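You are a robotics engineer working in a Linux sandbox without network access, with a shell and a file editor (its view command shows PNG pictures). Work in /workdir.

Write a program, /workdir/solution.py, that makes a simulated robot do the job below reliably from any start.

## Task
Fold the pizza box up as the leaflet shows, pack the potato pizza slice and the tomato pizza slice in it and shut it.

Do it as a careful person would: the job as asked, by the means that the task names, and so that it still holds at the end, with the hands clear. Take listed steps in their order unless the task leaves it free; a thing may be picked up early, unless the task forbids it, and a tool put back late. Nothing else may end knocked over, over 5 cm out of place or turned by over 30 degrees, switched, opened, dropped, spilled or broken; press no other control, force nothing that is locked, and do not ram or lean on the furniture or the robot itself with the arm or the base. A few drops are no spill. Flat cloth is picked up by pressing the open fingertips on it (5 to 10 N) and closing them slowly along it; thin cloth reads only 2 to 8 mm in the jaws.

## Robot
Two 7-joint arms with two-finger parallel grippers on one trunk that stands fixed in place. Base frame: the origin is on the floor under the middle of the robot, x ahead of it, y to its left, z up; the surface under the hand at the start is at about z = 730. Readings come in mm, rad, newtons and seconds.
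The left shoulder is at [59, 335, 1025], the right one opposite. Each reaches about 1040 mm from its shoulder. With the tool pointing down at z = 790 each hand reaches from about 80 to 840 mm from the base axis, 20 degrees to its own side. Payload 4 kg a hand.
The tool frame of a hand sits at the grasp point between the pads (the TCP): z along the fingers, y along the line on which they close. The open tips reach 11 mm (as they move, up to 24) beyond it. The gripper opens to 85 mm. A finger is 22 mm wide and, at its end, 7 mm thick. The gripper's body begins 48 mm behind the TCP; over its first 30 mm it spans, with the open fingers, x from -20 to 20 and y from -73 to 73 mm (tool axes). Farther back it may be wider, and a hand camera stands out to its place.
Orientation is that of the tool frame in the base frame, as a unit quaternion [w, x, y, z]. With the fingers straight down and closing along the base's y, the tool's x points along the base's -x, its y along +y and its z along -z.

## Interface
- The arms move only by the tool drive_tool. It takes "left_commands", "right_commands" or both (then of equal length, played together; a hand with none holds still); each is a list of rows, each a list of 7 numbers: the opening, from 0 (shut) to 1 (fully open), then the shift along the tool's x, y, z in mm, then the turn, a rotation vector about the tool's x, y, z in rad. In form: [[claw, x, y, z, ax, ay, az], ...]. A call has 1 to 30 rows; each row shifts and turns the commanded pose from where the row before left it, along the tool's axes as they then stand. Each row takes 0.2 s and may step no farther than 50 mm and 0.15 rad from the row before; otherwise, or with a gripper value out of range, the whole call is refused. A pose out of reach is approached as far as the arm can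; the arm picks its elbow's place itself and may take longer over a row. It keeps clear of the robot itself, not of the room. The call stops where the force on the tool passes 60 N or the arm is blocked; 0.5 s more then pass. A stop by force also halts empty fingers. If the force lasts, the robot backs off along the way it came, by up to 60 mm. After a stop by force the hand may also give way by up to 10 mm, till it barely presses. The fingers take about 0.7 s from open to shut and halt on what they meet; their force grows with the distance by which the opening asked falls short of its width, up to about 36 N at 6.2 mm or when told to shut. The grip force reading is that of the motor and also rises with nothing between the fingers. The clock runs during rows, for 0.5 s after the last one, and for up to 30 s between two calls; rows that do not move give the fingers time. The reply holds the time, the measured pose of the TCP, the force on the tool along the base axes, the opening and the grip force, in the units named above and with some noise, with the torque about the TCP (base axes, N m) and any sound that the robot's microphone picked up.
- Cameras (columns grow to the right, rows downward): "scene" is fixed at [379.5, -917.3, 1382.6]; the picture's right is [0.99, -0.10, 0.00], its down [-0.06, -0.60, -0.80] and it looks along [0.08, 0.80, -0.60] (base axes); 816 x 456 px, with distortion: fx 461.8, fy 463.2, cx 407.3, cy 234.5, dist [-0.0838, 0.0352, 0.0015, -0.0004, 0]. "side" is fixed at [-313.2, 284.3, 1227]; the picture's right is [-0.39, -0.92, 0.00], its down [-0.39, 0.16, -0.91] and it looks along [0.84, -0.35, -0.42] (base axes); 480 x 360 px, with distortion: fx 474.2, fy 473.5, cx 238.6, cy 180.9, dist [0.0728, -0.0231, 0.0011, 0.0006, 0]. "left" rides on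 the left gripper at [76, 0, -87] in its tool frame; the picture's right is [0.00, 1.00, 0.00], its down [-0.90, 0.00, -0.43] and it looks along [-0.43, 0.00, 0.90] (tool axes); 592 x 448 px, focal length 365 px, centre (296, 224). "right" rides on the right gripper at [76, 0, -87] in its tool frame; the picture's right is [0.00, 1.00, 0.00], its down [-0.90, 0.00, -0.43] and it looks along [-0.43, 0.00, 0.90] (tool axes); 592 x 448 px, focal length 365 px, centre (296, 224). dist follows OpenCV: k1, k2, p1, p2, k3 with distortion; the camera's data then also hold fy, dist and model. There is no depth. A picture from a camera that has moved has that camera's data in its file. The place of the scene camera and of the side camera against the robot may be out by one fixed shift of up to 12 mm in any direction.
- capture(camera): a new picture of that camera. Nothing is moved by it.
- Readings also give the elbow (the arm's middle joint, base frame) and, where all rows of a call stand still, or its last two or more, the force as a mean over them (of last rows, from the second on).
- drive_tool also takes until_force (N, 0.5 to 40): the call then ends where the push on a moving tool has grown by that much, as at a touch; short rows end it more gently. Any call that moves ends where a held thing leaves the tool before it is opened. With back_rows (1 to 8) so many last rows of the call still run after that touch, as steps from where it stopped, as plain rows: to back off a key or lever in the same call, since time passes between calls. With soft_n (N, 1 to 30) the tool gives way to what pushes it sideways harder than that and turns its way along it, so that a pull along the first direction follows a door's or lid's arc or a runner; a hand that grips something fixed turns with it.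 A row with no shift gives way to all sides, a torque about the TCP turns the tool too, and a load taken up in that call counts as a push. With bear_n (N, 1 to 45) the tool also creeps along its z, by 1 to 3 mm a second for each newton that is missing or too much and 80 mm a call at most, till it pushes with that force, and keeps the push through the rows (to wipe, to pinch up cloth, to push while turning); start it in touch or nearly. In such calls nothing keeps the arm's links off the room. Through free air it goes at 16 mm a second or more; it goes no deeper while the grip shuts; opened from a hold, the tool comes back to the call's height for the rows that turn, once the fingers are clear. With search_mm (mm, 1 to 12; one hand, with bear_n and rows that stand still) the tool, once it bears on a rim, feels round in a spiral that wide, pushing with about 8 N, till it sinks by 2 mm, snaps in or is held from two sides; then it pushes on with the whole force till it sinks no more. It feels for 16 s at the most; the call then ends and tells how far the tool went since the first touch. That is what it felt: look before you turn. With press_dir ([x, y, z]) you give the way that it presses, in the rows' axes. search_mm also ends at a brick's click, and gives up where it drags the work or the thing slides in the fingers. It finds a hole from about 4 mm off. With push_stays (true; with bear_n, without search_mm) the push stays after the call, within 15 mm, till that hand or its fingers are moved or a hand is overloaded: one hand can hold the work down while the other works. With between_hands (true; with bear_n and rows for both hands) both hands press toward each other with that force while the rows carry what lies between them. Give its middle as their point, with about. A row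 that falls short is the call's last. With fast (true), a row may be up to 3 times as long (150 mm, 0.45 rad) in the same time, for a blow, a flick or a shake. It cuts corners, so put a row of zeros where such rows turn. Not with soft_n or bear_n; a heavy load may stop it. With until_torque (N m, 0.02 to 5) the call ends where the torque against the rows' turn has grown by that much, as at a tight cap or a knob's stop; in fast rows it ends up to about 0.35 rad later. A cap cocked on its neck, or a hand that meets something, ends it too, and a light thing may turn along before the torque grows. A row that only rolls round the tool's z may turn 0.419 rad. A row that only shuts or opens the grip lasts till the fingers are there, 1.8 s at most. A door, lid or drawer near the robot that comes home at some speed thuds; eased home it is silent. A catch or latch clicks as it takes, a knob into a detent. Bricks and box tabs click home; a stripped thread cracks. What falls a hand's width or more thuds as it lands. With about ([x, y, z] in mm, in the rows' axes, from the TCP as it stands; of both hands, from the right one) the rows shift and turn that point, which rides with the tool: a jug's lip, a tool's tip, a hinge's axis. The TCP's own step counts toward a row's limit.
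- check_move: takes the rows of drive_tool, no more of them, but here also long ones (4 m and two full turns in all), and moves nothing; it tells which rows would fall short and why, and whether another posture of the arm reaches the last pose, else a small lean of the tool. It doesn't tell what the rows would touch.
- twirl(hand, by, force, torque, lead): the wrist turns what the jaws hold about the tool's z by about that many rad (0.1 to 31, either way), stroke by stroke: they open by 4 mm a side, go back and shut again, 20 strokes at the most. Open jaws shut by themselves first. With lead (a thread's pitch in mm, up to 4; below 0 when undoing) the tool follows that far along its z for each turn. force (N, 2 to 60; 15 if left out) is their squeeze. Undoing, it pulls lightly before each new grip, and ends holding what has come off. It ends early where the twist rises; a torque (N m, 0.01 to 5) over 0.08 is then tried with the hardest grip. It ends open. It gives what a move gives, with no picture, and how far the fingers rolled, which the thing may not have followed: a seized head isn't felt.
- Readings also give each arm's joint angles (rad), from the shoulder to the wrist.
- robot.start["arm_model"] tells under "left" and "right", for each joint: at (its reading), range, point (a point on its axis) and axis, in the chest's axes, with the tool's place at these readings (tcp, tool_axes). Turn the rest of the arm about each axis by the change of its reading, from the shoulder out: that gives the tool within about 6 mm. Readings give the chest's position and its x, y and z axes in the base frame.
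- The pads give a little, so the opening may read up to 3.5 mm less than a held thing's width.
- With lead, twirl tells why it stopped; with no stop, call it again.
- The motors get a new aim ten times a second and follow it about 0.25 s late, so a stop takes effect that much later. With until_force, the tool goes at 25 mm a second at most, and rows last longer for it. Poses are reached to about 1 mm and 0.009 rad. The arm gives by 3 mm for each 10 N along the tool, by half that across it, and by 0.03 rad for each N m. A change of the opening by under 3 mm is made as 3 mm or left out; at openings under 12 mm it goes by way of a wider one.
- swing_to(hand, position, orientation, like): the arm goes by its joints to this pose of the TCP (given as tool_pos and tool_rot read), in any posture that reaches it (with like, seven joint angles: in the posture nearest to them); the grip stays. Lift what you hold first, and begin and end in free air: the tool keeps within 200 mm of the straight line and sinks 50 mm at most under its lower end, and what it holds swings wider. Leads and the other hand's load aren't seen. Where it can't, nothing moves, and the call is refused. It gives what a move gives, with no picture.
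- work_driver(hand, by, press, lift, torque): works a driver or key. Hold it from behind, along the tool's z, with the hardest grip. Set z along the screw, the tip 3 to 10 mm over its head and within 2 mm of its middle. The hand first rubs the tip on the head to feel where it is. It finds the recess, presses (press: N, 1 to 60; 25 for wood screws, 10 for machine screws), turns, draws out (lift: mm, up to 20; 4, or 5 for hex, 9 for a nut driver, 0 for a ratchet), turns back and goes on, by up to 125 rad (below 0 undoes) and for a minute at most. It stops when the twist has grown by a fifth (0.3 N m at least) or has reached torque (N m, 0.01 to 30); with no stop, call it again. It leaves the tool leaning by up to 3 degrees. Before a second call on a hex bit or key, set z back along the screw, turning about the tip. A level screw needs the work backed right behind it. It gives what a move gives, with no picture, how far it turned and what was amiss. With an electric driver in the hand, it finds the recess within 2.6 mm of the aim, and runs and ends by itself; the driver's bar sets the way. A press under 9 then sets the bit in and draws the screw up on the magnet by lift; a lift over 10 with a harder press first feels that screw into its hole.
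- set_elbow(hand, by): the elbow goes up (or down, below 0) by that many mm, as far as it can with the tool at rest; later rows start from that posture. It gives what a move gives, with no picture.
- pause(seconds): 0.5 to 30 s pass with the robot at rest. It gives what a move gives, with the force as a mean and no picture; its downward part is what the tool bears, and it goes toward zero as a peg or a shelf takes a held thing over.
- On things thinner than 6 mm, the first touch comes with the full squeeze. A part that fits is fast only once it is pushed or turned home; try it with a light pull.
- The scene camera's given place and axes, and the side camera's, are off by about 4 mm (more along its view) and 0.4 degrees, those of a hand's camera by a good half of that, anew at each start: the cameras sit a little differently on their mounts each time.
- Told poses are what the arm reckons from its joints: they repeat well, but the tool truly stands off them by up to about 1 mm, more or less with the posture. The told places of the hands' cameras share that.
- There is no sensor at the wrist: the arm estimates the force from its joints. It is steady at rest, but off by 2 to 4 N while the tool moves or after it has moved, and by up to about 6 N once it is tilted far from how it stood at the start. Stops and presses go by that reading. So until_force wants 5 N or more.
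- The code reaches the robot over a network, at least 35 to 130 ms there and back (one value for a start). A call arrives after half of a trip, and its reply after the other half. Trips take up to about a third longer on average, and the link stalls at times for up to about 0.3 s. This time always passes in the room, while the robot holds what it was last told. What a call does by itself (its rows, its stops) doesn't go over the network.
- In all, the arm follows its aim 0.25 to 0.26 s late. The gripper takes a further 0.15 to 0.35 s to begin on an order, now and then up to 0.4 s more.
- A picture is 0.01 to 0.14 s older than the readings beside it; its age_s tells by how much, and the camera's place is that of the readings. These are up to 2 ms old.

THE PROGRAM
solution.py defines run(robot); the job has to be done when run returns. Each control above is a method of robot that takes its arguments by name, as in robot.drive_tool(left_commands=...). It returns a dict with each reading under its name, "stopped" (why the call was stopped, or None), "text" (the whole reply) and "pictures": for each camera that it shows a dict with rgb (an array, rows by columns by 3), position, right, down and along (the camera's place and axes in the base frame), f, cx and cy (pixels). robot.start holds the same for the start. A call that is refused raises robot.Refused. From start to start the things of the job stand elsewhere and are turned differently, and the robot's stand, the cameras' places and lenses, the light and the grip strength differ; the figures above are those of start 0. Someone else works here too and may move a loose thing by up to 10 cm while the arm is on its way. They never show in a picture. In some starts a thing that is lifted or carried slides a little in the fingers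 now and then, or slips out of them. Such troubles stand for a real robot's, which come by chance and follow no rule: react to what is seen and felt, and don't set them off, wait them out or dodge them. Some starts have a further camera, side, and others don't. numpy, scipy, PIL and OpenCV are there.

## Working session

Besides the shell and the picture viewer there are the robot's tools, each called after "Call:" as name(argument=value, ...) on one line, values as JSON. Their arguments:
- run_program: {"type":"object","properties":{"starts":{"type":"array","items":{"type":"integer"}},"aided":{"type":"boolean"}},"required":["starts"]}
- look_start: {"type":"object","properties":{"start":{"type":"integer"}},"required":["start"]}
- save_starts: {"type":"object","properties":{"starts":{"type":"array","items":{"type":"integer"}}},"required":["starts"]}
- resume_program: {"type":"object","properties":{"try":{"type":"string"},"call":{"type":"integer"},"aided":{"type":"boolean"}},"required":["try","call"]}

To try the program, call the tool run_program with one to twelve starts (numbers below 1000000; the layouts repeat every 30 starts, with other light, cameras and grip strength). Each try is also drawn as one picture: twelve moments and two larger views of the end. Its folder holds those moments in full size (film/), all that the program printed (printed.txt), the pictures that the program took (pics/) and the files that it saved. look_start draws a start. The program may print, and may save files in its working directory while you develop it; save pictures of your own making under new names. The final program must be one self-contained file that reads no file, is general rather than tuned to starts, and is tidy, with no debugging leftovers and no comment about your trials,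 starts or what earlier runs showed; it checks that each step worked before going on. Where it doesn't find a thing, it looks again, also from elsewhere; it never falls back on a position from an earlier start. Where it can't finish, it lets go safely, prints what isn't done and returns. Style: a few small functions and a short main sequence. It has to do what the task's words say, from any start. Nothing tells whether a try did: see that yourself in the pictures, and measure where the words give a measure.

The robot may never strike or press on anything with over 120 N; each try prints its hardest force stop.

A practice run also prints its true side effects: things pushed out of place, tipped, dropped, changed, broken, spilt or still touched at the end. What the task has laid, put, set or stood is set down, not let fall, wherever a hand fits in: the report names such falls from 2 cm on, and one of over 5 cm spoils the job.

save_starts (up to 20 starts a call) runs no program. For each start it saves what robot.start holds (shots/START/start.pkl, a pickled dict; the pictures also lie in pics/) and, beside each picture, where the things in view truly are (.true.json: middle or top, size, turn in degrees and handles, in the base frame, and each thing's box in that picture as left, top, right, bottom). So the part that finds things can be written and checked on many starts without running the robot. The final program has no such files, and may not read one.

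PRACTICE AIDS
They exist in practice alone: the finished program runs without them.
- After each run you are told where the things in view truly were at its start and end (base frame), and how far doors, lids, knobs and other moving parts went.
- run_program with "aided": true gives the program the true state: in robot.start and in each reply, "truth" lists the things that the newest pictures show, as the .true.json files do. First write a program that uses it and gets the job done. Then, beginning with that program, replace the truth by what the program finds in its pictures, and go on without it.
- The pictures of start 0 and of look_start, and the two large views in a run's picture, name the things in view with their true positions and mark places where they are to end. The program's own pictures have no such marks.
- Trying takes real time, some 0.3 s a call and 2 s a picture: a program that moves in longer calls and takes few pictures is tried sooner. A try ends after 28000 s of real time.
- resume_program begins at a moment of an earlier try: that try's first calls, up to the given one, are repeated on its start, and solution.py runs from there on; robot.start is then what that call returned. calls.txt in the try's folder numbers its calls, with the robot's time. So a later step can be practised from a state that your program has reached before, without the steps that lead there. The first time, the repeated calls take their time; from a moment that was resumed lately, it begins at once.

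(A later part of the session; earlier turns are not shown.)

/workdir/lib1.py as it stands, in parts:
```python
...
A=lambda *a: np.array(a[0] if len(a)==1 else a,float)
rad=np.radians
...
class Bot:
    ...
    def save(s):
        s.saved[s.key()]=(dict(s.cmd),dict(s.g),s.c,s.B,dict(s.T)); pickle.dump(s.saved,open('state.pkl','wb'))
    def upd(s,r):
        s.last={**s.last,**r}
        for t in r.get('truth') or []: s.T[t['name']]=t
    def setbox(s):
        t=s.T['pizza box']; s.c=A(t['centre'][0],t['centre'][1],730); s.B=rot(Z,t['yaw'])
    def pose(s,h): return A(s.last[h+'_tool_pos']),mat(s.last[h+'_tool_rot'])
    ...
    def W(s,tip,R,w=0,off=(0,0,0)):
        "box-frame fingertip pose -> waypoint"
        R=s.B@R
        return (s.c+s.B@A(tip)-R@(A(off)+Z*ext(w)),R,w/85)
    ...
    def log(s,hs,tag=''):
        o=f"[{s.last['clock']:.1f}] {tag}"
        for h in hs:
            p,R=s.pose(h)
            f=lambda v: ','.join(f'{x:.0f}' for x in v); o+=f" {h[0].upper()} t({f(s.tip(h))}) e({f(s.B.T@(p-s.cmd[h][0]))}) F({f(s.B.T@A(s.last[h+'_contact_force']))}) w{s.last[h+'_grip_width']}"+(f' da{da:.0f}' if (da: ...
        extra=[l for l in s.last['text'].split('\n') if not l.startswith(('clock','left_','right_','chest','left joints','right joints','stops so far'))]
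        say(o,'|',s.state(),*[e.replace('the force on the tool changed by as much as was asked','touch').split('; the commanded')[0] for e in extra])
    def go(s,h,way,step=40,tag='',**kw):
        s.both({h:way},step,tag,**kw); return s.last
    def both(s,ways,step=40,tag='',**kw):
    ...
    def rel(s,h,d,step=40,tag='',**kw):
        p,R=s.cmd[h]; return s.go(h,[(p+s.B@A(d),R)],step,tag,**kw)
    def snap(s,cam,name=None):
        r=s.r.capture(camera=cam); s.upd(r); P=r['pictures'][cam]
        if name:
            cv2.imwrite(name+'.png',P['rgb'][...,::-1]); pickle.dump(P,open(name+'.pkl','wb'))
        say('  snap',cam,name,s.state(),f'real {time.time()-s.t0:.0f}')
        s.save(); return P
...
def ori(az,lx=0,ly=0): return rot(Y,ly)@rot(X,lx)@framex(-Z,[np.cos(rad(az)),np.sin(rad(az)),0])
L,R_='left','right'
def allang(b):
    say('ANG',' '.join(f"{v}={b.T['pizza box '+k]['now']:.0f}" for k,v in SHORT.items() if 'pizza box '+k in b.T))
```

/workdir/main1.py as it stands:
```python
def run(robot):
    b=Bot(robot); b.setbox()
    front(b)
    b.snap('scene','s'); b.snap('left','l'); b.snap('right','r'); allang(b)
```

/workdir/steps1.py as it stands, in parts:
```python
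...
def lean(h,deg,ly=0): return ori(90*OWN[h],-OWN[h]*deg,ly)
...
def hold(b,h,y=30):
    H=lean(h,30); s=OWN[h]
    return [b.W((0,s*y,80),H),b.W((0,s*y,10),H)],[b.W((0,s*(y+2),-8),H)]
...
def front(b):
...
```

View /workdir/v/m.png

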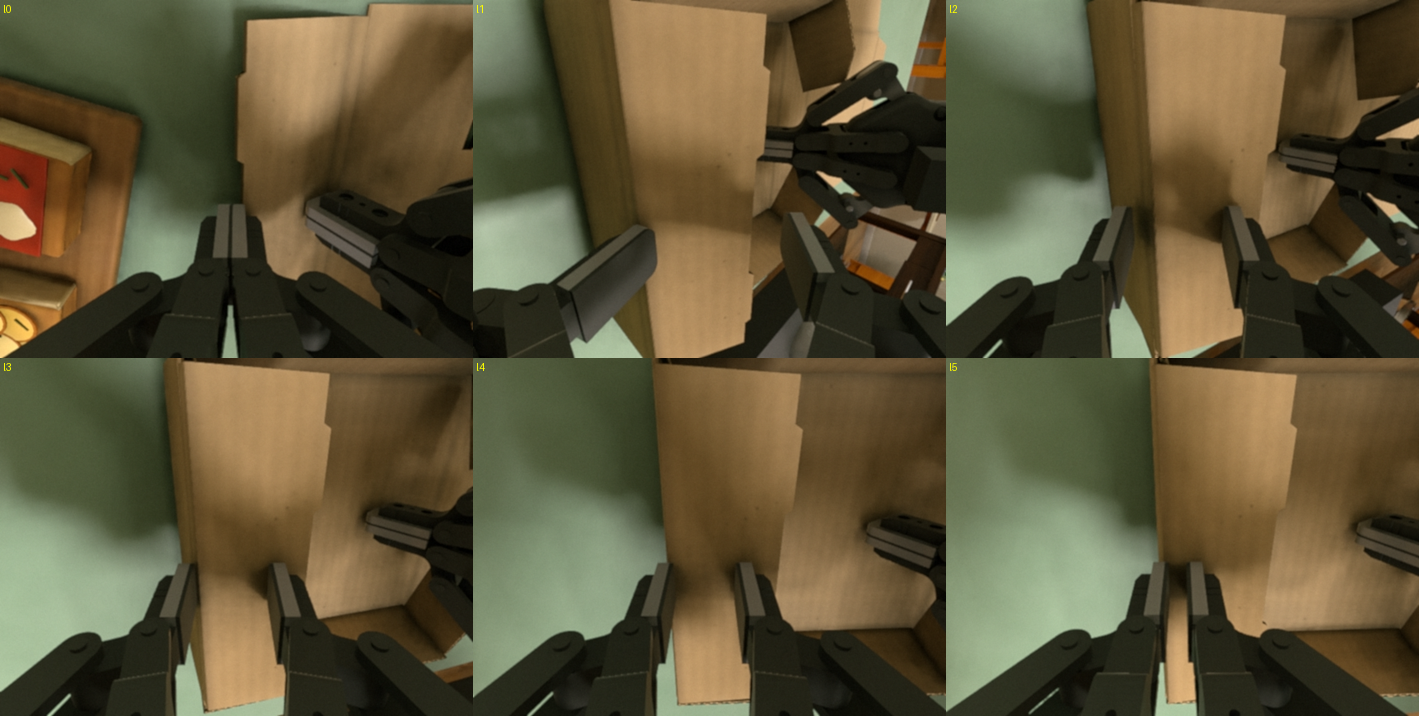

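```bash
cd /workdir && ls && cat lib1.py && cat steps1.py && cat main1.py
```

```text
lib0.py
lib1.py
main0.py
main1.py
mont.py
pics
rect.py
runs
shots
solution.py
start0
steps1.py
t.py
truth.py
v
import numpy as np, cv2, pickle, time
from scipy.spatial.transform import Rotation as Rot
np.set_printoptions(suppress=True,linewidth=200,precision=2)
A=lambda *a: np.array(a[0] if len(a)==1 else a,float)
rad=np.radians
X,Y,Z=np.eye(3)
def unit(v):
    v=A(v); return v/np.linalg.norm(v)
def quat(R):
    q=Rot.from_matrix(R).as_quat(); return [float(q[3]),float(q[0]),float(q[1]),float(q[2])]
def mat(q): return Rot.from_quat([q[1],q[2],q[3],q[0]]).as_matrix()
def rv(v): return Rot.from_rotvec(v).as_matrix()
def rot(ax,deg): return rv(A(ax)*rad(deg))
def frame(z,y):
    z=unit(z); y=A(y); y=unit(y-z*(y@z)); return np.column_stack([np.cross(y,z),y,z])
def framex(z,x): return frame(z,np.cross(z,x))
CAMP=A([76,0,-87.]); CAMA=unit([-0.4312,0,0.9023])
def cam_pose(pos,along,right):
    Rc=frame(along,right); Rt=Rc@frame(CAMA,[0,1,0]).T
    return A(pos)-Rt@CAMP,Rt
def ext(w): return np.sqrt(57.5**2-(w/2-5.7)**2)-33.7
SHORT={'left side':'LS','right side':'RS','left front ear':'LFE','right front ear':'RFE','left back ear':'LBE','right back ear':'RBE','front wall':'FW','wall top':'WT','inner wall':'IW','back wall':'BW','lid':'LID','left lid wing':'LW','right lid wing':'RW','lid flap':'FL'}
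LOG=open('log.txt','w')
def say(*a): print(*a,file=LOG,flush=True)
class Bot:
    def __init__(s,robot):
        s.r=robot; s.last=robot.start; s.g={h:min(1,robot.start[h+'_grip_width']/85) for h in('left','right')}
        s.cmd={h:s.pose(h) for h in s.g}; s.T={}; s.ang={}; s.upd(robot.start); s.c=A(0,0,0); s.B=np.eye(3); s.t0=time.time(); s.saved={}; s.resumed=robot.start['clock']>0.01
        if s.resumed:
            import glob
            k=A(s.key())
            for f in sorted(glob.glob('/workdir/runs/*/state.pkl'))[::-1]:
                d=pickle.load(open(f,'rb')); m=min(d,key=lambda q: np.abs(A(q)-k).max())
                if np.abs(A(m)-k).max()<0.9: s.cmd,s.g,s.c,s.B,T=d[m]; s.T={**T,**s.T}; say('resumed from',f); break
            else: raise SystemExit('NO STATE')
    def key(s): return (round(s.last['clock'],1),*s.last['left_tool_pos'],*s.last['right_tool_pos'])
    def save(s):
        s.saved[s.key()]=(dict(s.cmd),dict(s.g),s.c,s.B,dict(s.T)); pickle.dump(s.saved,open('state.pkl','wb'))
    def upd(s,r):
        s.last={**s.last,**r}
        for t in r.get('truth') or []: s.T[t['name']]=t
    def setbox(s):
        t=s.T['pizza box']; s.c=A(t['centre'][0],t['centre'][1],730); s.B=rot(Z,t['yaw'])
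    def pose(s,h): return A(s.last[h+'_tool_pos']),mat(s.last[h+'_tool_rot'])
    def tip(s,h):
        p,R=s.pose(h); return s.B.T@(p+R[:,2]*ext(s.last[h+'_grip_width'])-s.c)
    def W(s,tip,R,w=0,off=(0,0,0)):
        "box-frame fingertip pose -> waypoint"
        R=s.B@R
        return (s.c+s.B@A(tip)-R@(A(off)+Z*ext(w)),R,w/85)
    def rows(s,h,way,step=40,turn=0.14):
        p,R=s.cmd[h]; out=[]; g0=s.g[h]
        for w in way:
            p1=A(w[0]); R1=R if w[1] is None else w[1]; g=g0 if len(w)<3 or w[2] is None else w[2]
            st=w[3] if len(w)>3 else step
            r=Rot.from_matrix(R.T@R1).as_rotvec()
            roll=np.linalg.norm(p1-p)<1e-6 and np.linalg.norm(r[:2])<1e-6
            n=max(1,int(np.ceil(max(np.linalg.norm(p1-p)/st,np.linalg.norm(r)/(0.41 if roll else turn)))))
            d=(p1-p)/n
            for i in range(n):
                out.append([float(g),0,0,0,0,0,float(r[2]/n)] if roll else [float(g),*map(float,R.T@d),*map(float,r/n)]); R=R@rv(r/n)
            p=p1; g0=g
        s.g[h]=g0; s.cmd[h]=(p,R)
        return out
    def state(s):
        o=''
        for t in s.last.get('truth') or []:
            n=t['name'].replace('pizza box ','')
            if n in SHORT and abs(t['now']-s.ang.get(n,0))>0.9: o+=f" {SHORT[n]}={t['now']:.0f}"; s.ang[n]=t['now']
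            if n=='pizza box': o=' box=%.0f,%.0f,%.0f'%tuple(s.B.T@(A(t['centre'])-s.c))+f" y{t['yaw']:.0f}"+(f" tilt{t['tilt']}" if t['tilt'] else '')+o
        return o
    def log(s,hs,tag=''):
        o=f"[{s.last['clock']:.1f}] {tag}"
        for h in hs:
            p,R=s.pose(h)
            f=lambda v: ','.join(f'{x:.0f}' for x in v); o+=f" {h[0].upper()} t({f(s.tip(h))}) e({f(s.B.T@(p-s.cmd[h][0]))}) F({f(s.B.T@A(s.last[h+'_contact_force']))}) w{s.last[h+'_grip_width']}"+(f' da{da:.0f}' if (da:=np.degrees(Rot.from_matrix(R.T@s.cmd[h][1]).magnitude()))>2.5 else '')
        extra=[l for l in s.last['text'].split('\n') if not l.startswith(('clock','left_','right_','chest','left joints','right joints','stops so far'))]
        say(o,'|',s.state(),*[e.replace('the force on the tool changed by as much as was asked','touch').split('; the commanded')[0] for e in extra])
    def go(s,h,way,step=40,tag='',**kw):
        s.both({h:way},step,tag,**kw); return s.last
    def both(s,ways,step=40,tag='',**kw):
        rows={h:s.rows(h,w,step) for h,w in ways.items()}
        n=max(map(len,rows.values()))
        for h in rows: rows[h]+=[[s.g[h],0,0,0,0,0,0]]*(n-len(rows[h]))
        for i in range(0,n,30):
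            s.upd(s.r.drive_tool(**{h+'_commands':rows[h][i:i+30] for h in rows},**kw))
            if s.last['stopped']: break
        s.log(ways,tag)
        if s.last['stopped'] or 'bear_n' in kw or 'soft_n' in kw:
            for h in ways: s.cmd[h]=s.pose(h)
        s.save()
        if 'passed its' in s.last['text']: raise SystemExit('force stop')
    def rel(s,h,d,step=40,tag='',**kw):
        p,R=s.cmd[h]; return s.go(h,[(p+s.B@A(d),R)],step,tag,**kw)
    def snap(s,cam,name=None):
        r=s.r.capture(camera=cam); s.upd(r); P=r['pictures'][cam]
        if name:
            cv2.imwrite(name+'.png',P['rgb'][...,::-1]); pickle.dump(P,open(name+'.pkl','wb'))
        say('  snap',cam,name,s.state(),f'real {time.time()-s.t0:.0f}')
        s.save(); return P
DOWN=framex(-Z,X)   # box frame: tool x along box x

def ori(az,lx=0,ly=0): return rot(Y,ly)@rot(X,lx)@framex(-Z,[np.cos(rad(az)),np.sin(rad(az)),0])
L,R_='left','right'
def allang(b):
    say('ANG',' '.join(f"{v}={b.T['pizza box '+k]['now']:.0f}" for k,v in SHORT.items() if 'pizza box '+k in b.T))
OWN={L:-1,R_:1}; OTHER={L:R_,R_:L}
def lean(h,deg,ly=0): return ori(90*OWN[h],-OWN[h]*deg,ly)
def ready(b):
    p={h:b.c+b.B@A(0,OWN[h]*170,260) for h in OWN}
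    b.both({h:[(p[h],b.B@ori(0),0)]+[(p[h],b.B@ori(-OWN[h]*a),0) for a in (90,180,270)] for h in OWN},tag='ready')
def side(b,sx,y=30):
    H=lean(L,30)
    def Q(u,z,w=70,ln=5):
        R=lean(R_,0,sx*ln); sg=np.sign(R[0,1])*sx
        return b.W((sx*(86.5+u),y,z),R,w,(0,sg*w/2,0))
    b.both({L:[b.W((0,-15,80),H),b.W((0,-15,10),H)],R_:[Q(57,80),Q(57,5)]})
    b.both({L:[b.W((0,-18,-14),H),b.W((6*sx,-18,-14),H)],R_:[Q(55,-0.5)]*6+[Q(38,0)]},4.5,tag='load')
    arc=lambda a,r,dz,**k: Q((50-r)*np.cos(rad(a)),(50-r)*np.sin(rad(a))+dz,**k)
    b.go(R_,[arc(a,11,2) for a in (3,6,10,14,18,22,26,30,34)],10,tag='a30')
    b.go(R_,[Q(50,20),Q(56,12),Q(56,1),Q(50,1),Q(46,2)]+[arc(a,5,-4) for a in (14,20,27,34,42,50)],10,tag='a50')
    b.go(R_,[arc(a,4,-4,w=w,ln=l) for a,w,l in ((58,65,4),(66,55,3),(74,45,2),(82,30,1),(88,16,0))],10,tag='a88')
    P=lambda a,w,r=22: b.W(A(sx*86.5,y,1.3)+rot(Y,-sx*(a-90))@A(0,0,r),lean(R_,0,-sx*(a-90)),w)
    b.go(R_,[P(90,14,30),P(90,14),P(90,0),P(90,0),P(90,0)],15,tag='pinch')
    b.go(L,[b.W((0,-20,15),H),b.W((0,-100,90),H)])
    b.go(R_,[P(t,0) for t in np.linspace(90,137,7)]+[P(137,0)]*15,tag='over')
    b.go(R_,[P(t,0) for t in np.linspace(130,90,6)]+[P(90,45)]*3+[P(90,45,85)],tag='open')
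def hold(b,h,y=30):
    H=lean(h,30); s=OWN[h]
    return [b.W((0,s*y,80),H),b.W((0,s*y,10),H)],[b.W((0,s*(y+2),-8),H)]
def ear(b,h,sx,shut=16):
    sy=OWN[h]; R=lean(h,0)
    E=lambda u,v,w=0,z=22: b.W((sx*(86.5+u),sy*(88.3+v),z),R,w)
    b.go(h,[E(38,38,0,75),E(38,38)],tag='ear')
    b.go(h,[E(10,40),E(-8,38),E(-22,30),E(-20,24,25),E(-10,18,50),E(-7,12,60)],12,tag='e90')
    b.go(h,[E(-7,-10,60),E(-7,-28,60)],12,tag='e130')
    b.go(h,[E(-7,-28,shut)]*8,tag='squeeze')
    b.go(h,[E(-7,-28,60)]*3+[E(-7,-5,60,35),E(-7,10,60,75)],20,tag='off')


def front(b):
    a,p=hold(b,R_,35)
    V=lambda l=0: ori(180,l)
    F=lambda v,z,w=0,l=0: b.W((0,-91.5-v,z),V(l),w,(0,w/2+6.5,0))   # back of the inner fingertip
    T=lambda z,dy=0: b.W((0,-145+dy,z),lean(R_,35),0,(11,0,0))
    b.both({R_:[T(110,40),T(90),T(8)],L:[b.W((0,-220,120),ori(225)),F(112,80),F(112,4)]})
    b.both({R_:[T(2),T(-14)],L:[F(110,-0.5)]*5+[F(96,0)]},4.5,tag='load')
    curl=lambda a,r=39.5,dz=1: F(56.5+r*np.cos(rad(a)),dz+r*np.sin(rad(a)))
    b.go(L,[curl(a) for a in (2,5,10,15,20,26)],10,tag='a26')
    b.go(L,[curl(a) for a in (31,36)],10,tag='a36'); b.snap('left','l0')
    b.go(L,[F(102,22),F(112,15),F(112,1),F(107,1)],15,tag='reseat')
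    b.go(R_,[T(20,10),T(90,30)]+a); b.go(R_,p,5)
    b.go(L,[curl(a,44,-5) for a in (12,20,30,42,55)],15,tag='c55')
    b.go(L,[curl(a,39,-2) for a in (70,85,100,115,130,130)],15,tag='c130')
    b.go(L,[F(55,40),F(90,45),F(90,75)],25,tag='back')
    def K(a,w,l): return b.W((0,-91.5-a[0],a[1]),V(l),w,(0,-w/2,0))
    def K2(a,c):
        d=A(a)-A(c); return K(a,np.hypot(*d),np.degrees(np.arctan2(-d[1],d[0])))
    pol=lambda a,r: (r*np.cos(rad(a)),1.3+r*np.sin(rad(a)))
    b.go(L,[K((100,60),70,40),K((80,25),70,40),K((68,7),70,40)],25,tag='under')
    b.go(L,[K(pol(6,55),70,40)],5,tag='load')
    b.go(L,[K(pol(a,55),70,40) for a in (12,18,25,32,40)],15,tag='f40')
    b.go(L,[K(pol(a,r),70,40) for a,r in ((50,54),(60,52),(70,49),(78,46))],15,tag='f78')
    b.go(L,[K((4,44),70,43),K((-1,44),70,45)],15,tag='f90'); b.snap('left','l1')
    b.go(L,[K2((-1,44),(-33,79)),K2((-1,44),(-33,79)),K2((-1,42),(-36,68))],15,tag='over')
    b.go(L,[K2((-1,39),(-37,57))],15,tag='flat'); b.snap('left','l2')
    b.go(L,[K2((-1,35),(-36,47))],15,tag='d1')
    b.go(L,[K2((-1,32),(-32,38))],15,tag='d2'); b.snap('left','l3')
    b.go(L,[K2((0,27),(-22,27))],15,tag='d3'); b.snap('left','l4')
    b.go(L,[K2((0,22),(-14,22))],15,tag='d4')
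    b.go(L,[K((1.3,20),9,0)]*4,15,tag='in')
    b.go(L,[K((-3.3,20),0,0)]*4,15,tag='shut'); b.snap('left','l5')
    b.go(L,[K((-3.3,8),0,0)],4,tag='push')
    b.go(L,[K((16,18),40,0)]*4+[K((16,100),40,0)],25,tag='open')
def run(robot):
    b=Bot(robot); b.setbox()
    front(b)
    b.snap('scene','s'); b.snap('left','l'); b.snap('right','r'); allang(b)
```

```bash
cd /workdir && cat mont.py && ls runs && cat runs/022_start8/log.txt | cut -c1-220 && nproc && free -g && python3 -c "import mujoco; print(mujoco.__version__)"
```

```text
import sys,glob,os
from PIL import Image,ImageDraw
# mont.py RUN cols name[:x0,y0,x1,y1[:scale]] ...
d=sorted(glob.glob('runs/*'))[-1] if sys.argv[1]=='.' else glob.glob(f'runs/{sys.argv[1]}*')[0]
cols=int(sys.argv[2]); ims=[]
for a in sys.argv[3:]:
    p=a.split(':')
    for f in sorted(glob.glob(f'{d}/{p[0]}.png')):
        im=Image.open(f).convert('RGB')
        if len(p)>1 and p[1]: im=im.crop(tuple(map(int,p[1].split(','))))
        if len(p)>2: s=float(p[2]); im=im.resize((int(im.width*s),int(im.height*s)),Image.LANCZOS)
        ImageDraw.Draw(im).text((3,3),os.path.basename(f)[:-4],fill=(255,255,0)); ims.append(im)
w=max(i.width for i in ims); h=max(i.height for i in ims)
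W=Image.new('RGB',(w*min(cols,len(ims)),h*((len(ims)+cols-1)//cols)))
for k,i in enumerate(ims): W.paste(i,(k%cols*w,k//cols*h))
W.save('v/m.png'); print(W.size)
003_start0
004_start8
005_start8
006_start8
007_start8
008_start8
009_start8
010_start8
011_start8
012_start8
013_start8
014_start8
015_start8
016_start8
017_start8
018_start8
019_start8
020_start8
021_start8
022_start8
resumed from /workdir/runs/017_start8/state.pkl
[108.6]  R t(-1,-153,16) e(-1,1,2) F(1,-0,1) w0.0 L t(-1,-210,3) e(-1,-0,-1) F(0,-1,-1) w0.0 |  box=0,0,1 y177 LFE=84 RFE=87 LS=71 RS=71 RBE=87 LBE=85
[111.1] load R t(-1,-154,9) e(-1,0,16) F(8,7,29) w0.0 L t(-0,-202,0) e(-0,-8,0) F(0,-12,4) w0.0 |  box=0,0,2 y177
[112.9] a26 L t(-0,-199,16) e(-1,-8,-2) F(-1,-12,1) w0.0 |  box=0,0,1 y177 WT=6 IW=12
[113.8] a36 L t(-0,-196,23) e(-0,-9,-1) F(0,-13,1) w0.0 |  box=0,0,1 y177 WT=9 IW=20
  snap left l0  box=0,0,1 y177 real 19
[115.3] reseat L t(0,-206,0) e(0,-1,-1) F(-0,-2,0) w0.0 |  box=0,0,2 y177 WT=-0 IW=4
[117.8]  R t(-0,36,12) e(-0,1,2) F(1,0,2) w0.0 |  box=0,0,2 y177
[119.2]  R t(-0,36,8) e(-0,-1,16) F(8,1,32) w0.0 |  box=0,0,1 y177
[120.9] c55 L t(-1,-189,31) e(-1,-9,0) F(-0,-13,5) w0.0 |  box=-1,2,1 y177 IW=24 WT=15
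[122.6] c130 L t(-2,-126,34) e(-2,3,6) F(-0,3,9) w0.0 |  box=-1,3,1 y177 IW=125 WT=5
[124.4] back L t(-0,-188,75) e(-0,-0,0) F(-2,0,-1) w0.0 |  box=-2,3,1 y177 IW=62 WT=2 FW=1
[127.3] under L t(-1,-134,30) e(-1,-1,0) F(-2,-3,-1) w70.6 |  box=-2,3,1 y177
[128.4] load L t(-0,-122,30) e(-0,-2,0) F(-1,-6,-1) w71.0 |  box=-2,3,1 y177
[130.0] f40 L t(-0,-110,59) e(-0,-3,-0) F(0,-7,-2) w71.0 |  box=-2,3,1 y177 WT=3 FW=30
[131.3] f78 L t(-0,-77,72) e(-0,-2,3) F(-0,-7,2) w72.2 |  box=-2,3,1 y177 IW=68 WT=5 FW=77
[132.3] f90 L t(-0,-68,71) e(-0,-1,2) F(0,-6,1) w72.5 |  box=-2,3,1 y177 IW=61 WT=4 FW=88 RFE=94 LFE=94
  snap left l1  box=-2,3,1 y177 real 62
[133.8] over L t(-0,-74,57) e(-0,-2,2) F(-2,-4,1) w42.9 |  box=-2,3,1 y177 WT=2 IW=66 FW=93 RFE=101 LFE=101 RS=73 LS=73
[135.2] flat L t(-1,-73,56) e(-1,-0,8) F(2,-5,9) w40.6 |  box=-2,3,1 y177 WT=5 IW=68 FW=94 RFE=105 LFE=105 RS=74 LS=74
  snap left l2  box=-2,3,1 y177 real 70
[136.5] d1 L t(-1,-71,56) e(-1,1,15) F(5,-5,20) w38.6 |  box=-2,3,1 y177 WT=7 IW=71 RFE=107 LFE=107 RS=75 LS=75
[137.8] d2 L t(-1,-70,57) e(-1,5,22) F(7,-3,31) w32.4 |  box=-2,3,1 y177 IW=74 RFE=108 LFE=108 RS=76 LS=76
  snap left l3  box=-2,3,1 y177 real 76
[139.4] d3 L t(-1,-69,59) e(-1,11,31) F(9,2,46) w27.3 |  box=-2,3,1 y177 IW=78 WT=8 RS=77 LS=77
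  snap left l4  box=-2,3,1 y177 real 82
[140.7] d4 L t(-1,-74,58) e(-1,10,36) F(12,0,55) w17.2 |  box=-2,3,1 y177 IW=80
[142.6] in L t(-1,-77,58) e(-1,10,38) F(13,1,58) w11.3 |  box=-2,3,1 y177 WT=9 RS=79 LS=79
[144.1] shut L t(-2,-78,58) e(-1,9,38) F(13,-1,58) w8.2 |  box=-2,3,1 y177 WT=12 IW=79 RFE=110 LFE=110
  snap left l5  box=-2,3,1 y177 real 95
[145.1] push L t(-3,-78,60) e(-3,10,52) F(-0,-1,5) w0.0 |  box=-3,5,1 y177 WT=5 IW=82 FW=90 RFE=96 LFE=94 RS=78 LS=78 stopped in row 2 (left hand): the force on the tool passed its limit at 66 N (the readings are from af
2
               total        used        free      shared  buff/cache   available
Mem:               3           0           3           0           0           3
Swap:              0           0           0
3.10.0
```

```bash
cd /workdir && ls runs/003_start0 runs/022_start8 runs/022_start8/film start0/pics; python3 mont.py 022 3 l0 l1 l2 l3 l4 l5
```

```text
runs/003_start0:
blank0.pkl
blank0.png
blank1.pkl
blank1.png
blank2.pkl
blank2.png
calls.txt
film
film.png
leaf0.pkl
leaf0.png
leaf1.pkl
leaf1.png
leaf10.pkl
leaf10.png
leaf2.pkl
leaf2.png
leaf3.pkl
leaf3.png
leaf4.pkl
leaf4.png
leaf5.pkl
leaf5.png
leaf6.pkl
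leaf6.png
leaf7.pkl
leaf7.png
leaf8.pkl
leaf8.png
leaf9.pkl
leaf9.png
pics
printed.txt
solution.py

runs/022_start8:
calls.txt
film
film.png
l0.pkl
l0.png
l1.pkl
l1.png
l2.pkl
l2.png
l3.pkl
l3.png
l4.pkl
l4.png
l5.pkl
l5.png
log.txt
pics
printed.txt
solution.py
state.pkl

runs/022_start8/film:
00_103s.png
01_111s.png
02_111s.png
03_118s.png
04_118s.png
05_124s.png
06_124s.png
07_131s.png
08_131s.png
09_139s.png
10_139s.png
11_145s.png

start0/pics:
000_left.json
000_left.png
000_right.json
000_right.png
000_scene.json
000_scene.png
000_side.json
000_side.png
(1776, 896)
```

View /workdir/v/m.png

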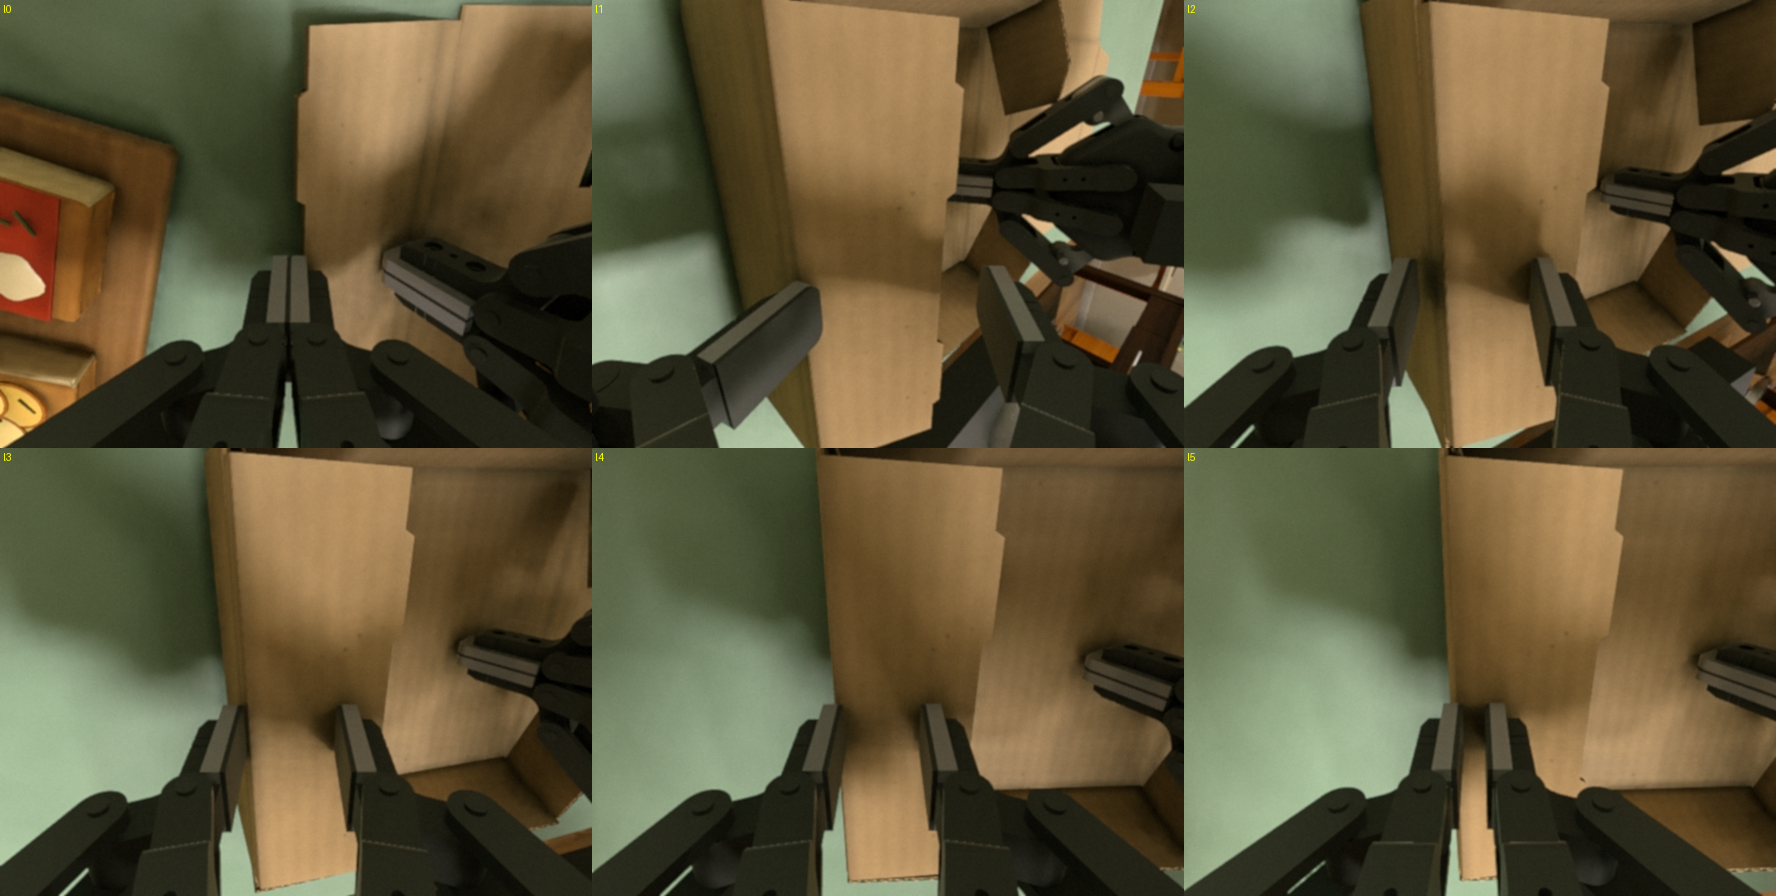

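```bash
cd /workdir && python3 mont.py 003 3 leaf1 leaf3 leaf5 leaf7 leaf9 blank1 ; ls v
```

```text
(1776, 896)
a.png
b.png
c.png
m.png
m2.png
r1.png
r2.png
s0.png
scenes0.png
scenes15.png
```

View /workdir/v/m.png

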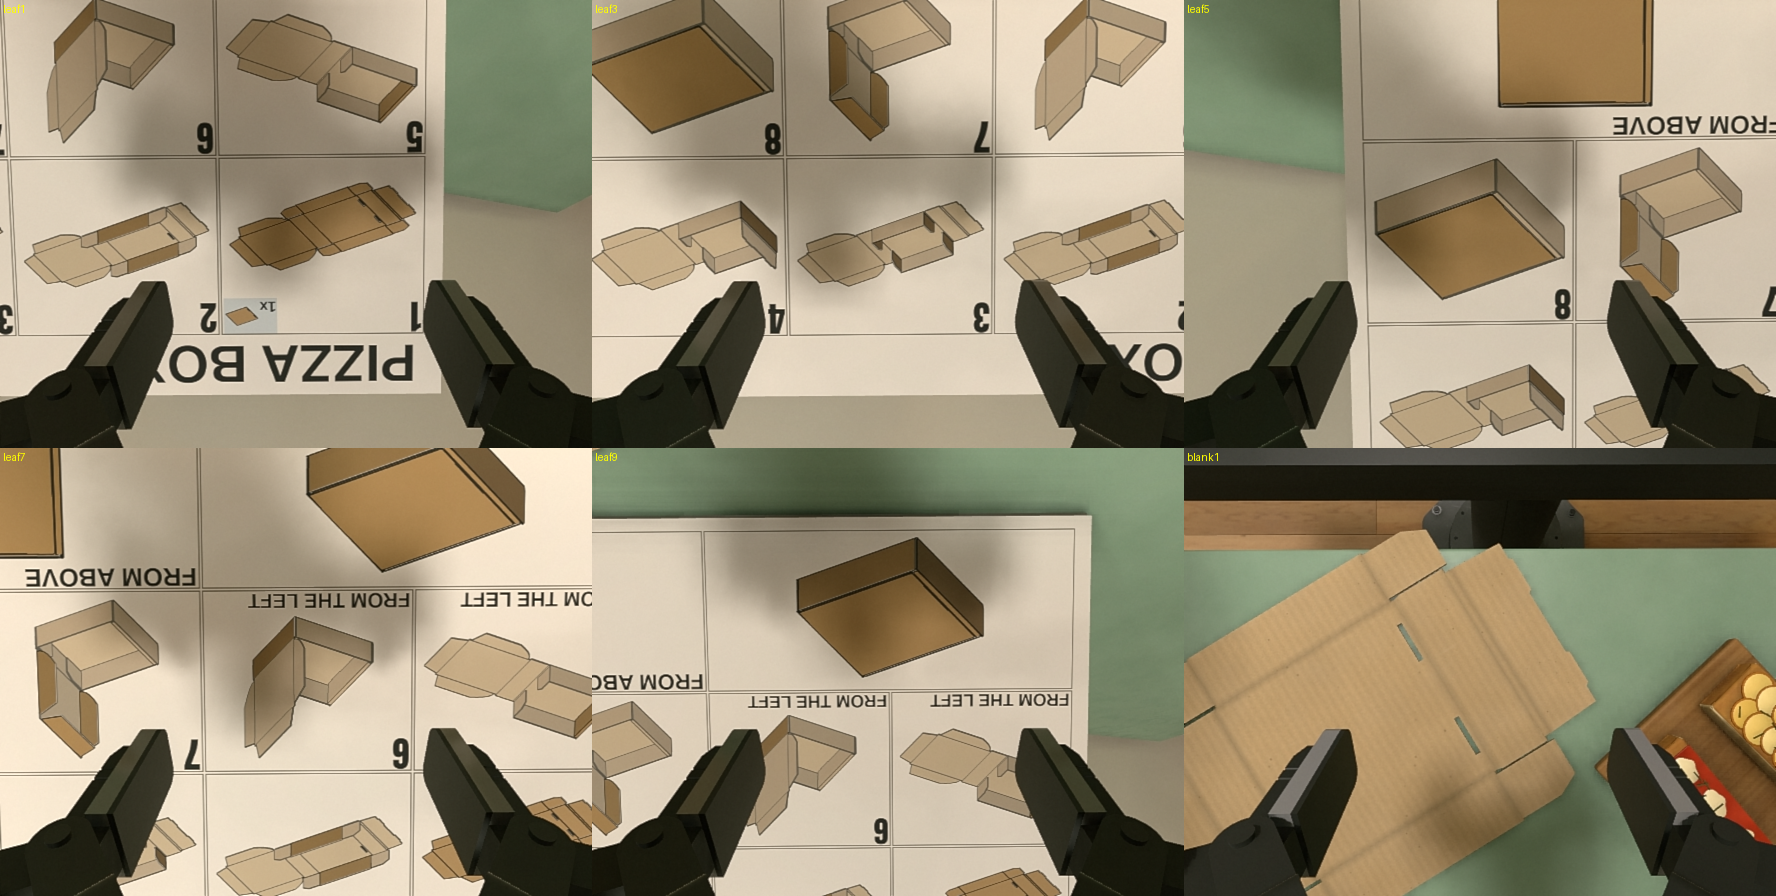

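```bash
cd /workdir && python3 - <<'E'
s=open('lib1.py').read()
old=s[s.index("    def both(s,ways"):s.index("    def rel(s,h")]
new='''    def both(s,ways,step=40,tag='',**kw):
        ways={h:list(w) for h,w in ways.items()}; hs=list(ways)
        for attempt in range(4):
            rows={}; ends={}
            for h,way in ways.items():
                rows[h]=[]; ends[h]=[]
                for w in way: rows[h]+=s.rows(h,[w],step); ends[h].append(len(rows[h]))
            n=max(map(len,rows.values()))
            for h in rows: rows[h]+=[[s.g[h],0,0,0,0,0,0]]*(n-len(rows[h]))
            for i in range(0,n,30):
                s.upd(s.r.drive_tool(**{h+'_commands':rows[h][i:i+30] for h in rows},**kw))
                if s.last['stopped']: break
            s.log(hs,tag)
            if s.last['stopped'] or 'bear_n' in kw or 'soft_n' in kw:
                for h in ways: s.cmd[h]=s.pose(h)
            if 'left the tool' not in str(s.last['stopped']): break
            import re
            k=i+int(re.search(r'row (\\d+)',s.last['text']).group(1))
            ways={h:[w for w,e in zip(ways[h],ends[h]) if e>=k] or ways[h][-1:] for h in ways}
        s.save()
        if 'passed its' in s.last['text']: raise SystemExit('force stop')
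'''
s=s.replace(old,new); open('lib1.py','w').write(s)
s=open('steps1.py').read()
s=s[:s.index('def front(b)')]
s+='''V=lambda l=0: ori(180,l)
def curl(b):
    F=lambda v,z,w=0,l=0: b.W((0,-91.5-v,z),V(l),w,(0,w/2+6.5,0))   # back of the inner fingertip
    T=lambda z,dy=0: b.W((0,-139+dy,z),lean(R_,40),0,(11,0,0))
    b.both({R_:[T(110,40),T(90),T(8)],L:[b.W((0,-220,120),ori(225)),F(112,80),F(112,4)]})
    b.both({R_:[T(2),T(-12,-3),T(-12,-7)],L:[F(110,-0.5)]*5+[F(94,0)]},4.5,tag='load')
    C=lambda a,r=38,dz=1: F(56.5+r*np.cos(rad(a)),dz+r*np.sin(rad(a)))
    b.go(L,[C(a) for a in (2,5,10,15,20,26,32,38,44)],10,tag='a44')
    b.go(L,[F(100,28),F(112,18),F(112,1),F(106,1)],15,tag='reseat')
    b.go(L,[C(a,43,-5) for a in (12,20,30,42,55)],15,tag='c55')
    b.go(L,[C(a,39,-2) for a in (70,80)],15,tag='c80')
    b.go(L,[F(80,40),F(92,36)],15,tag='back')
    a,p=hold(b,R_,35)
    b.go(R_,[T(20,10),T(90,40)]+a); b.go(R_,p+[b.W((0,31,-8),lean(R_,30))],5)
    b.go(L,[C(a,39,-2) for a in (55,70,85,100,115,130,130)],15,tag='c130')
    b.go(L,[F(55,40),F(90,45)],25,tag='back')
    pol=lambda a,r: (r*np.cos(rad(a)),1.3+r*np.sin(rad(a)))
    b.go(L,[F(85,25,0,30),F(70,5,0,35)],25,tag='under')
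    b.go(L,[F(*pol(4,55),0,35)],5,tag='load')
    b.go(L,[F(*pol(a,54),0,35) for a in (10,18,25,32,40)],15,tag='f40')
    b.go(L,[F(*pol(a,r),0,35) for a,r in ((50,52),(60,50),(70,49),(80,48),(87,48))],15,tag='f87')
    b.go(L,[F(*pol(a,r),0,35) for a,r in ((70,49),(50,52),(35,65))]+[F(90,70,0,35)],15,tag='back')
def roll(b):
    b.setbox()
    def K(a,w,l): return b.W((0,-91.5-a[0],a[1]),V(l),w,(0,-w/2,0))
    def K2(a,c):
        d=A(a)-A(c); return K(a,np.hypot(*d),np.degrees(np.arctan2(-d[1],d[0])))
    cs=lambda a: A(np.cos(rad(a)),np.sin(rad(a)))
    out=lambda a,r=42: A(0,1.3)+r*cs(a)+1.3*cs(a-90)
    inn=lambda a,d,r: A(0,1.3)+56.5*cs(a)+r*cs(d)+1.3*cs(d-90)
    b.go(L,[K((90,75),80,45)]*4+[K((40,22),80,45),K(out(45),70,45)],15,tag='seat')
    b.go(L,[K(out(55),64,45),K(out(65),57,45),K(out(68),55,45),K(out(68),55,45)],15,tag='f68')
    b.go(L,[K2(out(76),inn(74,150,46)),K2(out(83),inn(80,162,44))],15,tag='d160')
    b.go(L,[K2(out(86),inn(83,175,42)),K2(out(86),inn(83,188,40))],15,tag='d188'); b.snap('left','l1')
    b.go(L,[K2(out(86,40),inn(83,200,38)),K2(out(86,37),inn(83,212,36))],15,tag='d212'); b.snap('left','l2')
    b.go(L,[K((5,32),26,0),K((4,28),20,0)],15,tag='d3'); b.snap('left','l3')
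    b.go(L,[K((2,24),12,0)]*3,15,tag='d4'); b.snap('left','l4')
    b.go(L,[K((-3,24),0,0)]*4,15,tag='shut'); b.snap('left','l5')
'''
open('steps1.py','w').write(s)
open('main1.py','w').write('''def run(robot):
    b=Bot(robot); b.setbox()
    curl(b); roll(b)
    b.snap('scene','s'); b.snap('right','r'); allang(b)
''')
E
cat lib1.py steps1.py main1.py > solution.py
```

```text
(no output)
```

Call:
resume_program(try="017_start8", call=45, aided=true)

```text
start 8: the program ran to its end; ended at 150 s after 31 calls; force stops 0; side effects: pizza box is still touched; picture: runs/023_start8/film.png
truly, at the start (base frame, mm): pizza box middle [477.0, -117.0, 731.0], turned 177.0 degrees; potato pizza slice middle [441.0, 232.0, 754.0], turned -17.0 degrees; pizza box inside top [477.0, -119.0, 733.0], turned 177.0 degrees; tomato pizza slice middle [526.0, 202.0, 754.0], turned -22.0 degrees; small serving board middle [483.0, 217.0, 736.0], turned -19.0 degrees; pizza box inner wall middle [486.0, 56.0, 731.0], turned to 0.0 degrees (shut 90.0, open 0.0); pizza box left side middle [588.0, -123.0, 731.0], turned to 0.0 degrees (shut 90.0, open 0.0); pizza box back wall middle [471.0, -234.0, 731.0], turned to -0.0 degrees (shut 90.0, open 0.0); pizza box left back ear middle [582.0, -239.0, 731.0], turned to 0.0 degrees (shut 90.0, open 0.0); pizza box wall top middle [484.0, 28.0, 731.0], turned to -0.0 degrees (shut 90.0, open 0.0); pizza box front wall middle [483.0, 0.0, 731.0], turned to -0.0 degrees (shut 90.0, open 0.0); pizza box right side middle [365.0, -111.0, 731.0], turned to 0.0 degrees (shut 90.0, open 0.0); pizza box left front ear middle [594.0, -5.0, 731.0], turned to -0.0 degrees (shut 90.0, open 0.0); pizza box right back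 ear middle [360.0, -228.0, 731.0], turned to 0.0 degrees (shut 90.0, open 0.0); pizza box lid middle [465.0, -345.0, 731.0], turned to 0.0 degrees (shut 90.0, open 0.0); pizza box right front ear middle [371.0, 6.0, 731.0], turned to -0.0 degrees (shut 90.0, open 0.0)
truly, at the end (base frame, mm): pizza box middle [484.0, -119.0, 731.0], turned 177.0 degrees; potato pizza slice middle [441.0, 232.0, 754.0], turned -17.0 degrees; pizza box inside top [483.0, -120.0, 733.0], turned 177.0 degrees; tomato pizza slice middle [526.0, 202.0, 754.0], turned -22.0 degrees; pizza box front wall middle [489.0, -2.0, 732.0], turned to 0.2 degrees (shut 90.0, open 0.0); pizza box left front ear middle [554.0, -30.0, 764.0], turned to 84.1 degrees (shut 90.0, open 0.0); pizza box right front ear middle [421.0, -26.0, 764.0], turned to 86.6 degrees (shut 90.0, open 0.0); pizza box wall top middle [490.0, 26.0, 732.0], turned to -1.5 degrees (shut 90.0, open 0.0); pizza box back wall middle [478.0, -235.0, 732.0], turned to 0.3 degrees (shut 90.0, open 0.0); pizza box right back ear middle [412.0, -205.0, 764.0], turned to 87.3 degrees (shut 90.0, open 0.0); pizza box left back ear middle [547.0, -212.0, 764.0], turned to 84.9 degrees (shut 90.0, open 0.0); pizza box inner wall middle [491.0, 53.0, 737.0], turned to 15.2 degrees (shut 90.0, open 0.0); pizza box right side middle [389.0, -115.0, 755.0], turned to 72.1 degrees (shut 90.0, open 0.0); pizza box left side middle [577.0, -123.0, 755.0], turned to 72.7 degrees (shut 90.0, open 0.0); pizza box lid middle [474.0, -347.0, 732.0], turned to -0.3 degrees (shut 90.0, open 0.0); pizza box right lid wing middle [372.0, -346.0, 732.0], turned to 0.2 degrees (shut 90.0, open 0.0)
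truly, parts that move: pizza box inner wall turns from 90 (shut) to 0 (open) degrees: 0 at the start, -0.1 to 54.2 on the way, 15.2 at the end; pizza box left side turns from 90 (shut) to 0 (open) degrees: 0 at the start, 0 to 72.7 on the way, 72.7 at the end; pizza box back wall turns from 90 (shut) to 0 (open) degrees: -0 at the start, -0 to 0.3 on the way, 0.3 at the end; pizza box left back ear turns from 90 (shut) to 0 (open) degrees: 0 at the start, 0 to 84.9 on the way, 84.9 at the end; pizza box wall top turns from 90 (shut) to 0 (open) degrees: -0 at the start, -5.4 to 14.6 on the way, -1.5 at the end; pizza box front wall turns from 90 (shut) to 0 (open) degrees: -0 at the start, -0.3 to 0.6 on the way, 0.2 at the end; pizza box right side turns from 90 (shut) to 0 (open) degrees: 0 at the start, 0 to 72.1 on the way, 72.1 at the end; pizza box left front ear turns from 90 (shut) to 0 (open) degrees: -0 at the start, -0 to 92.2 on the way, 84.1 at the end
```

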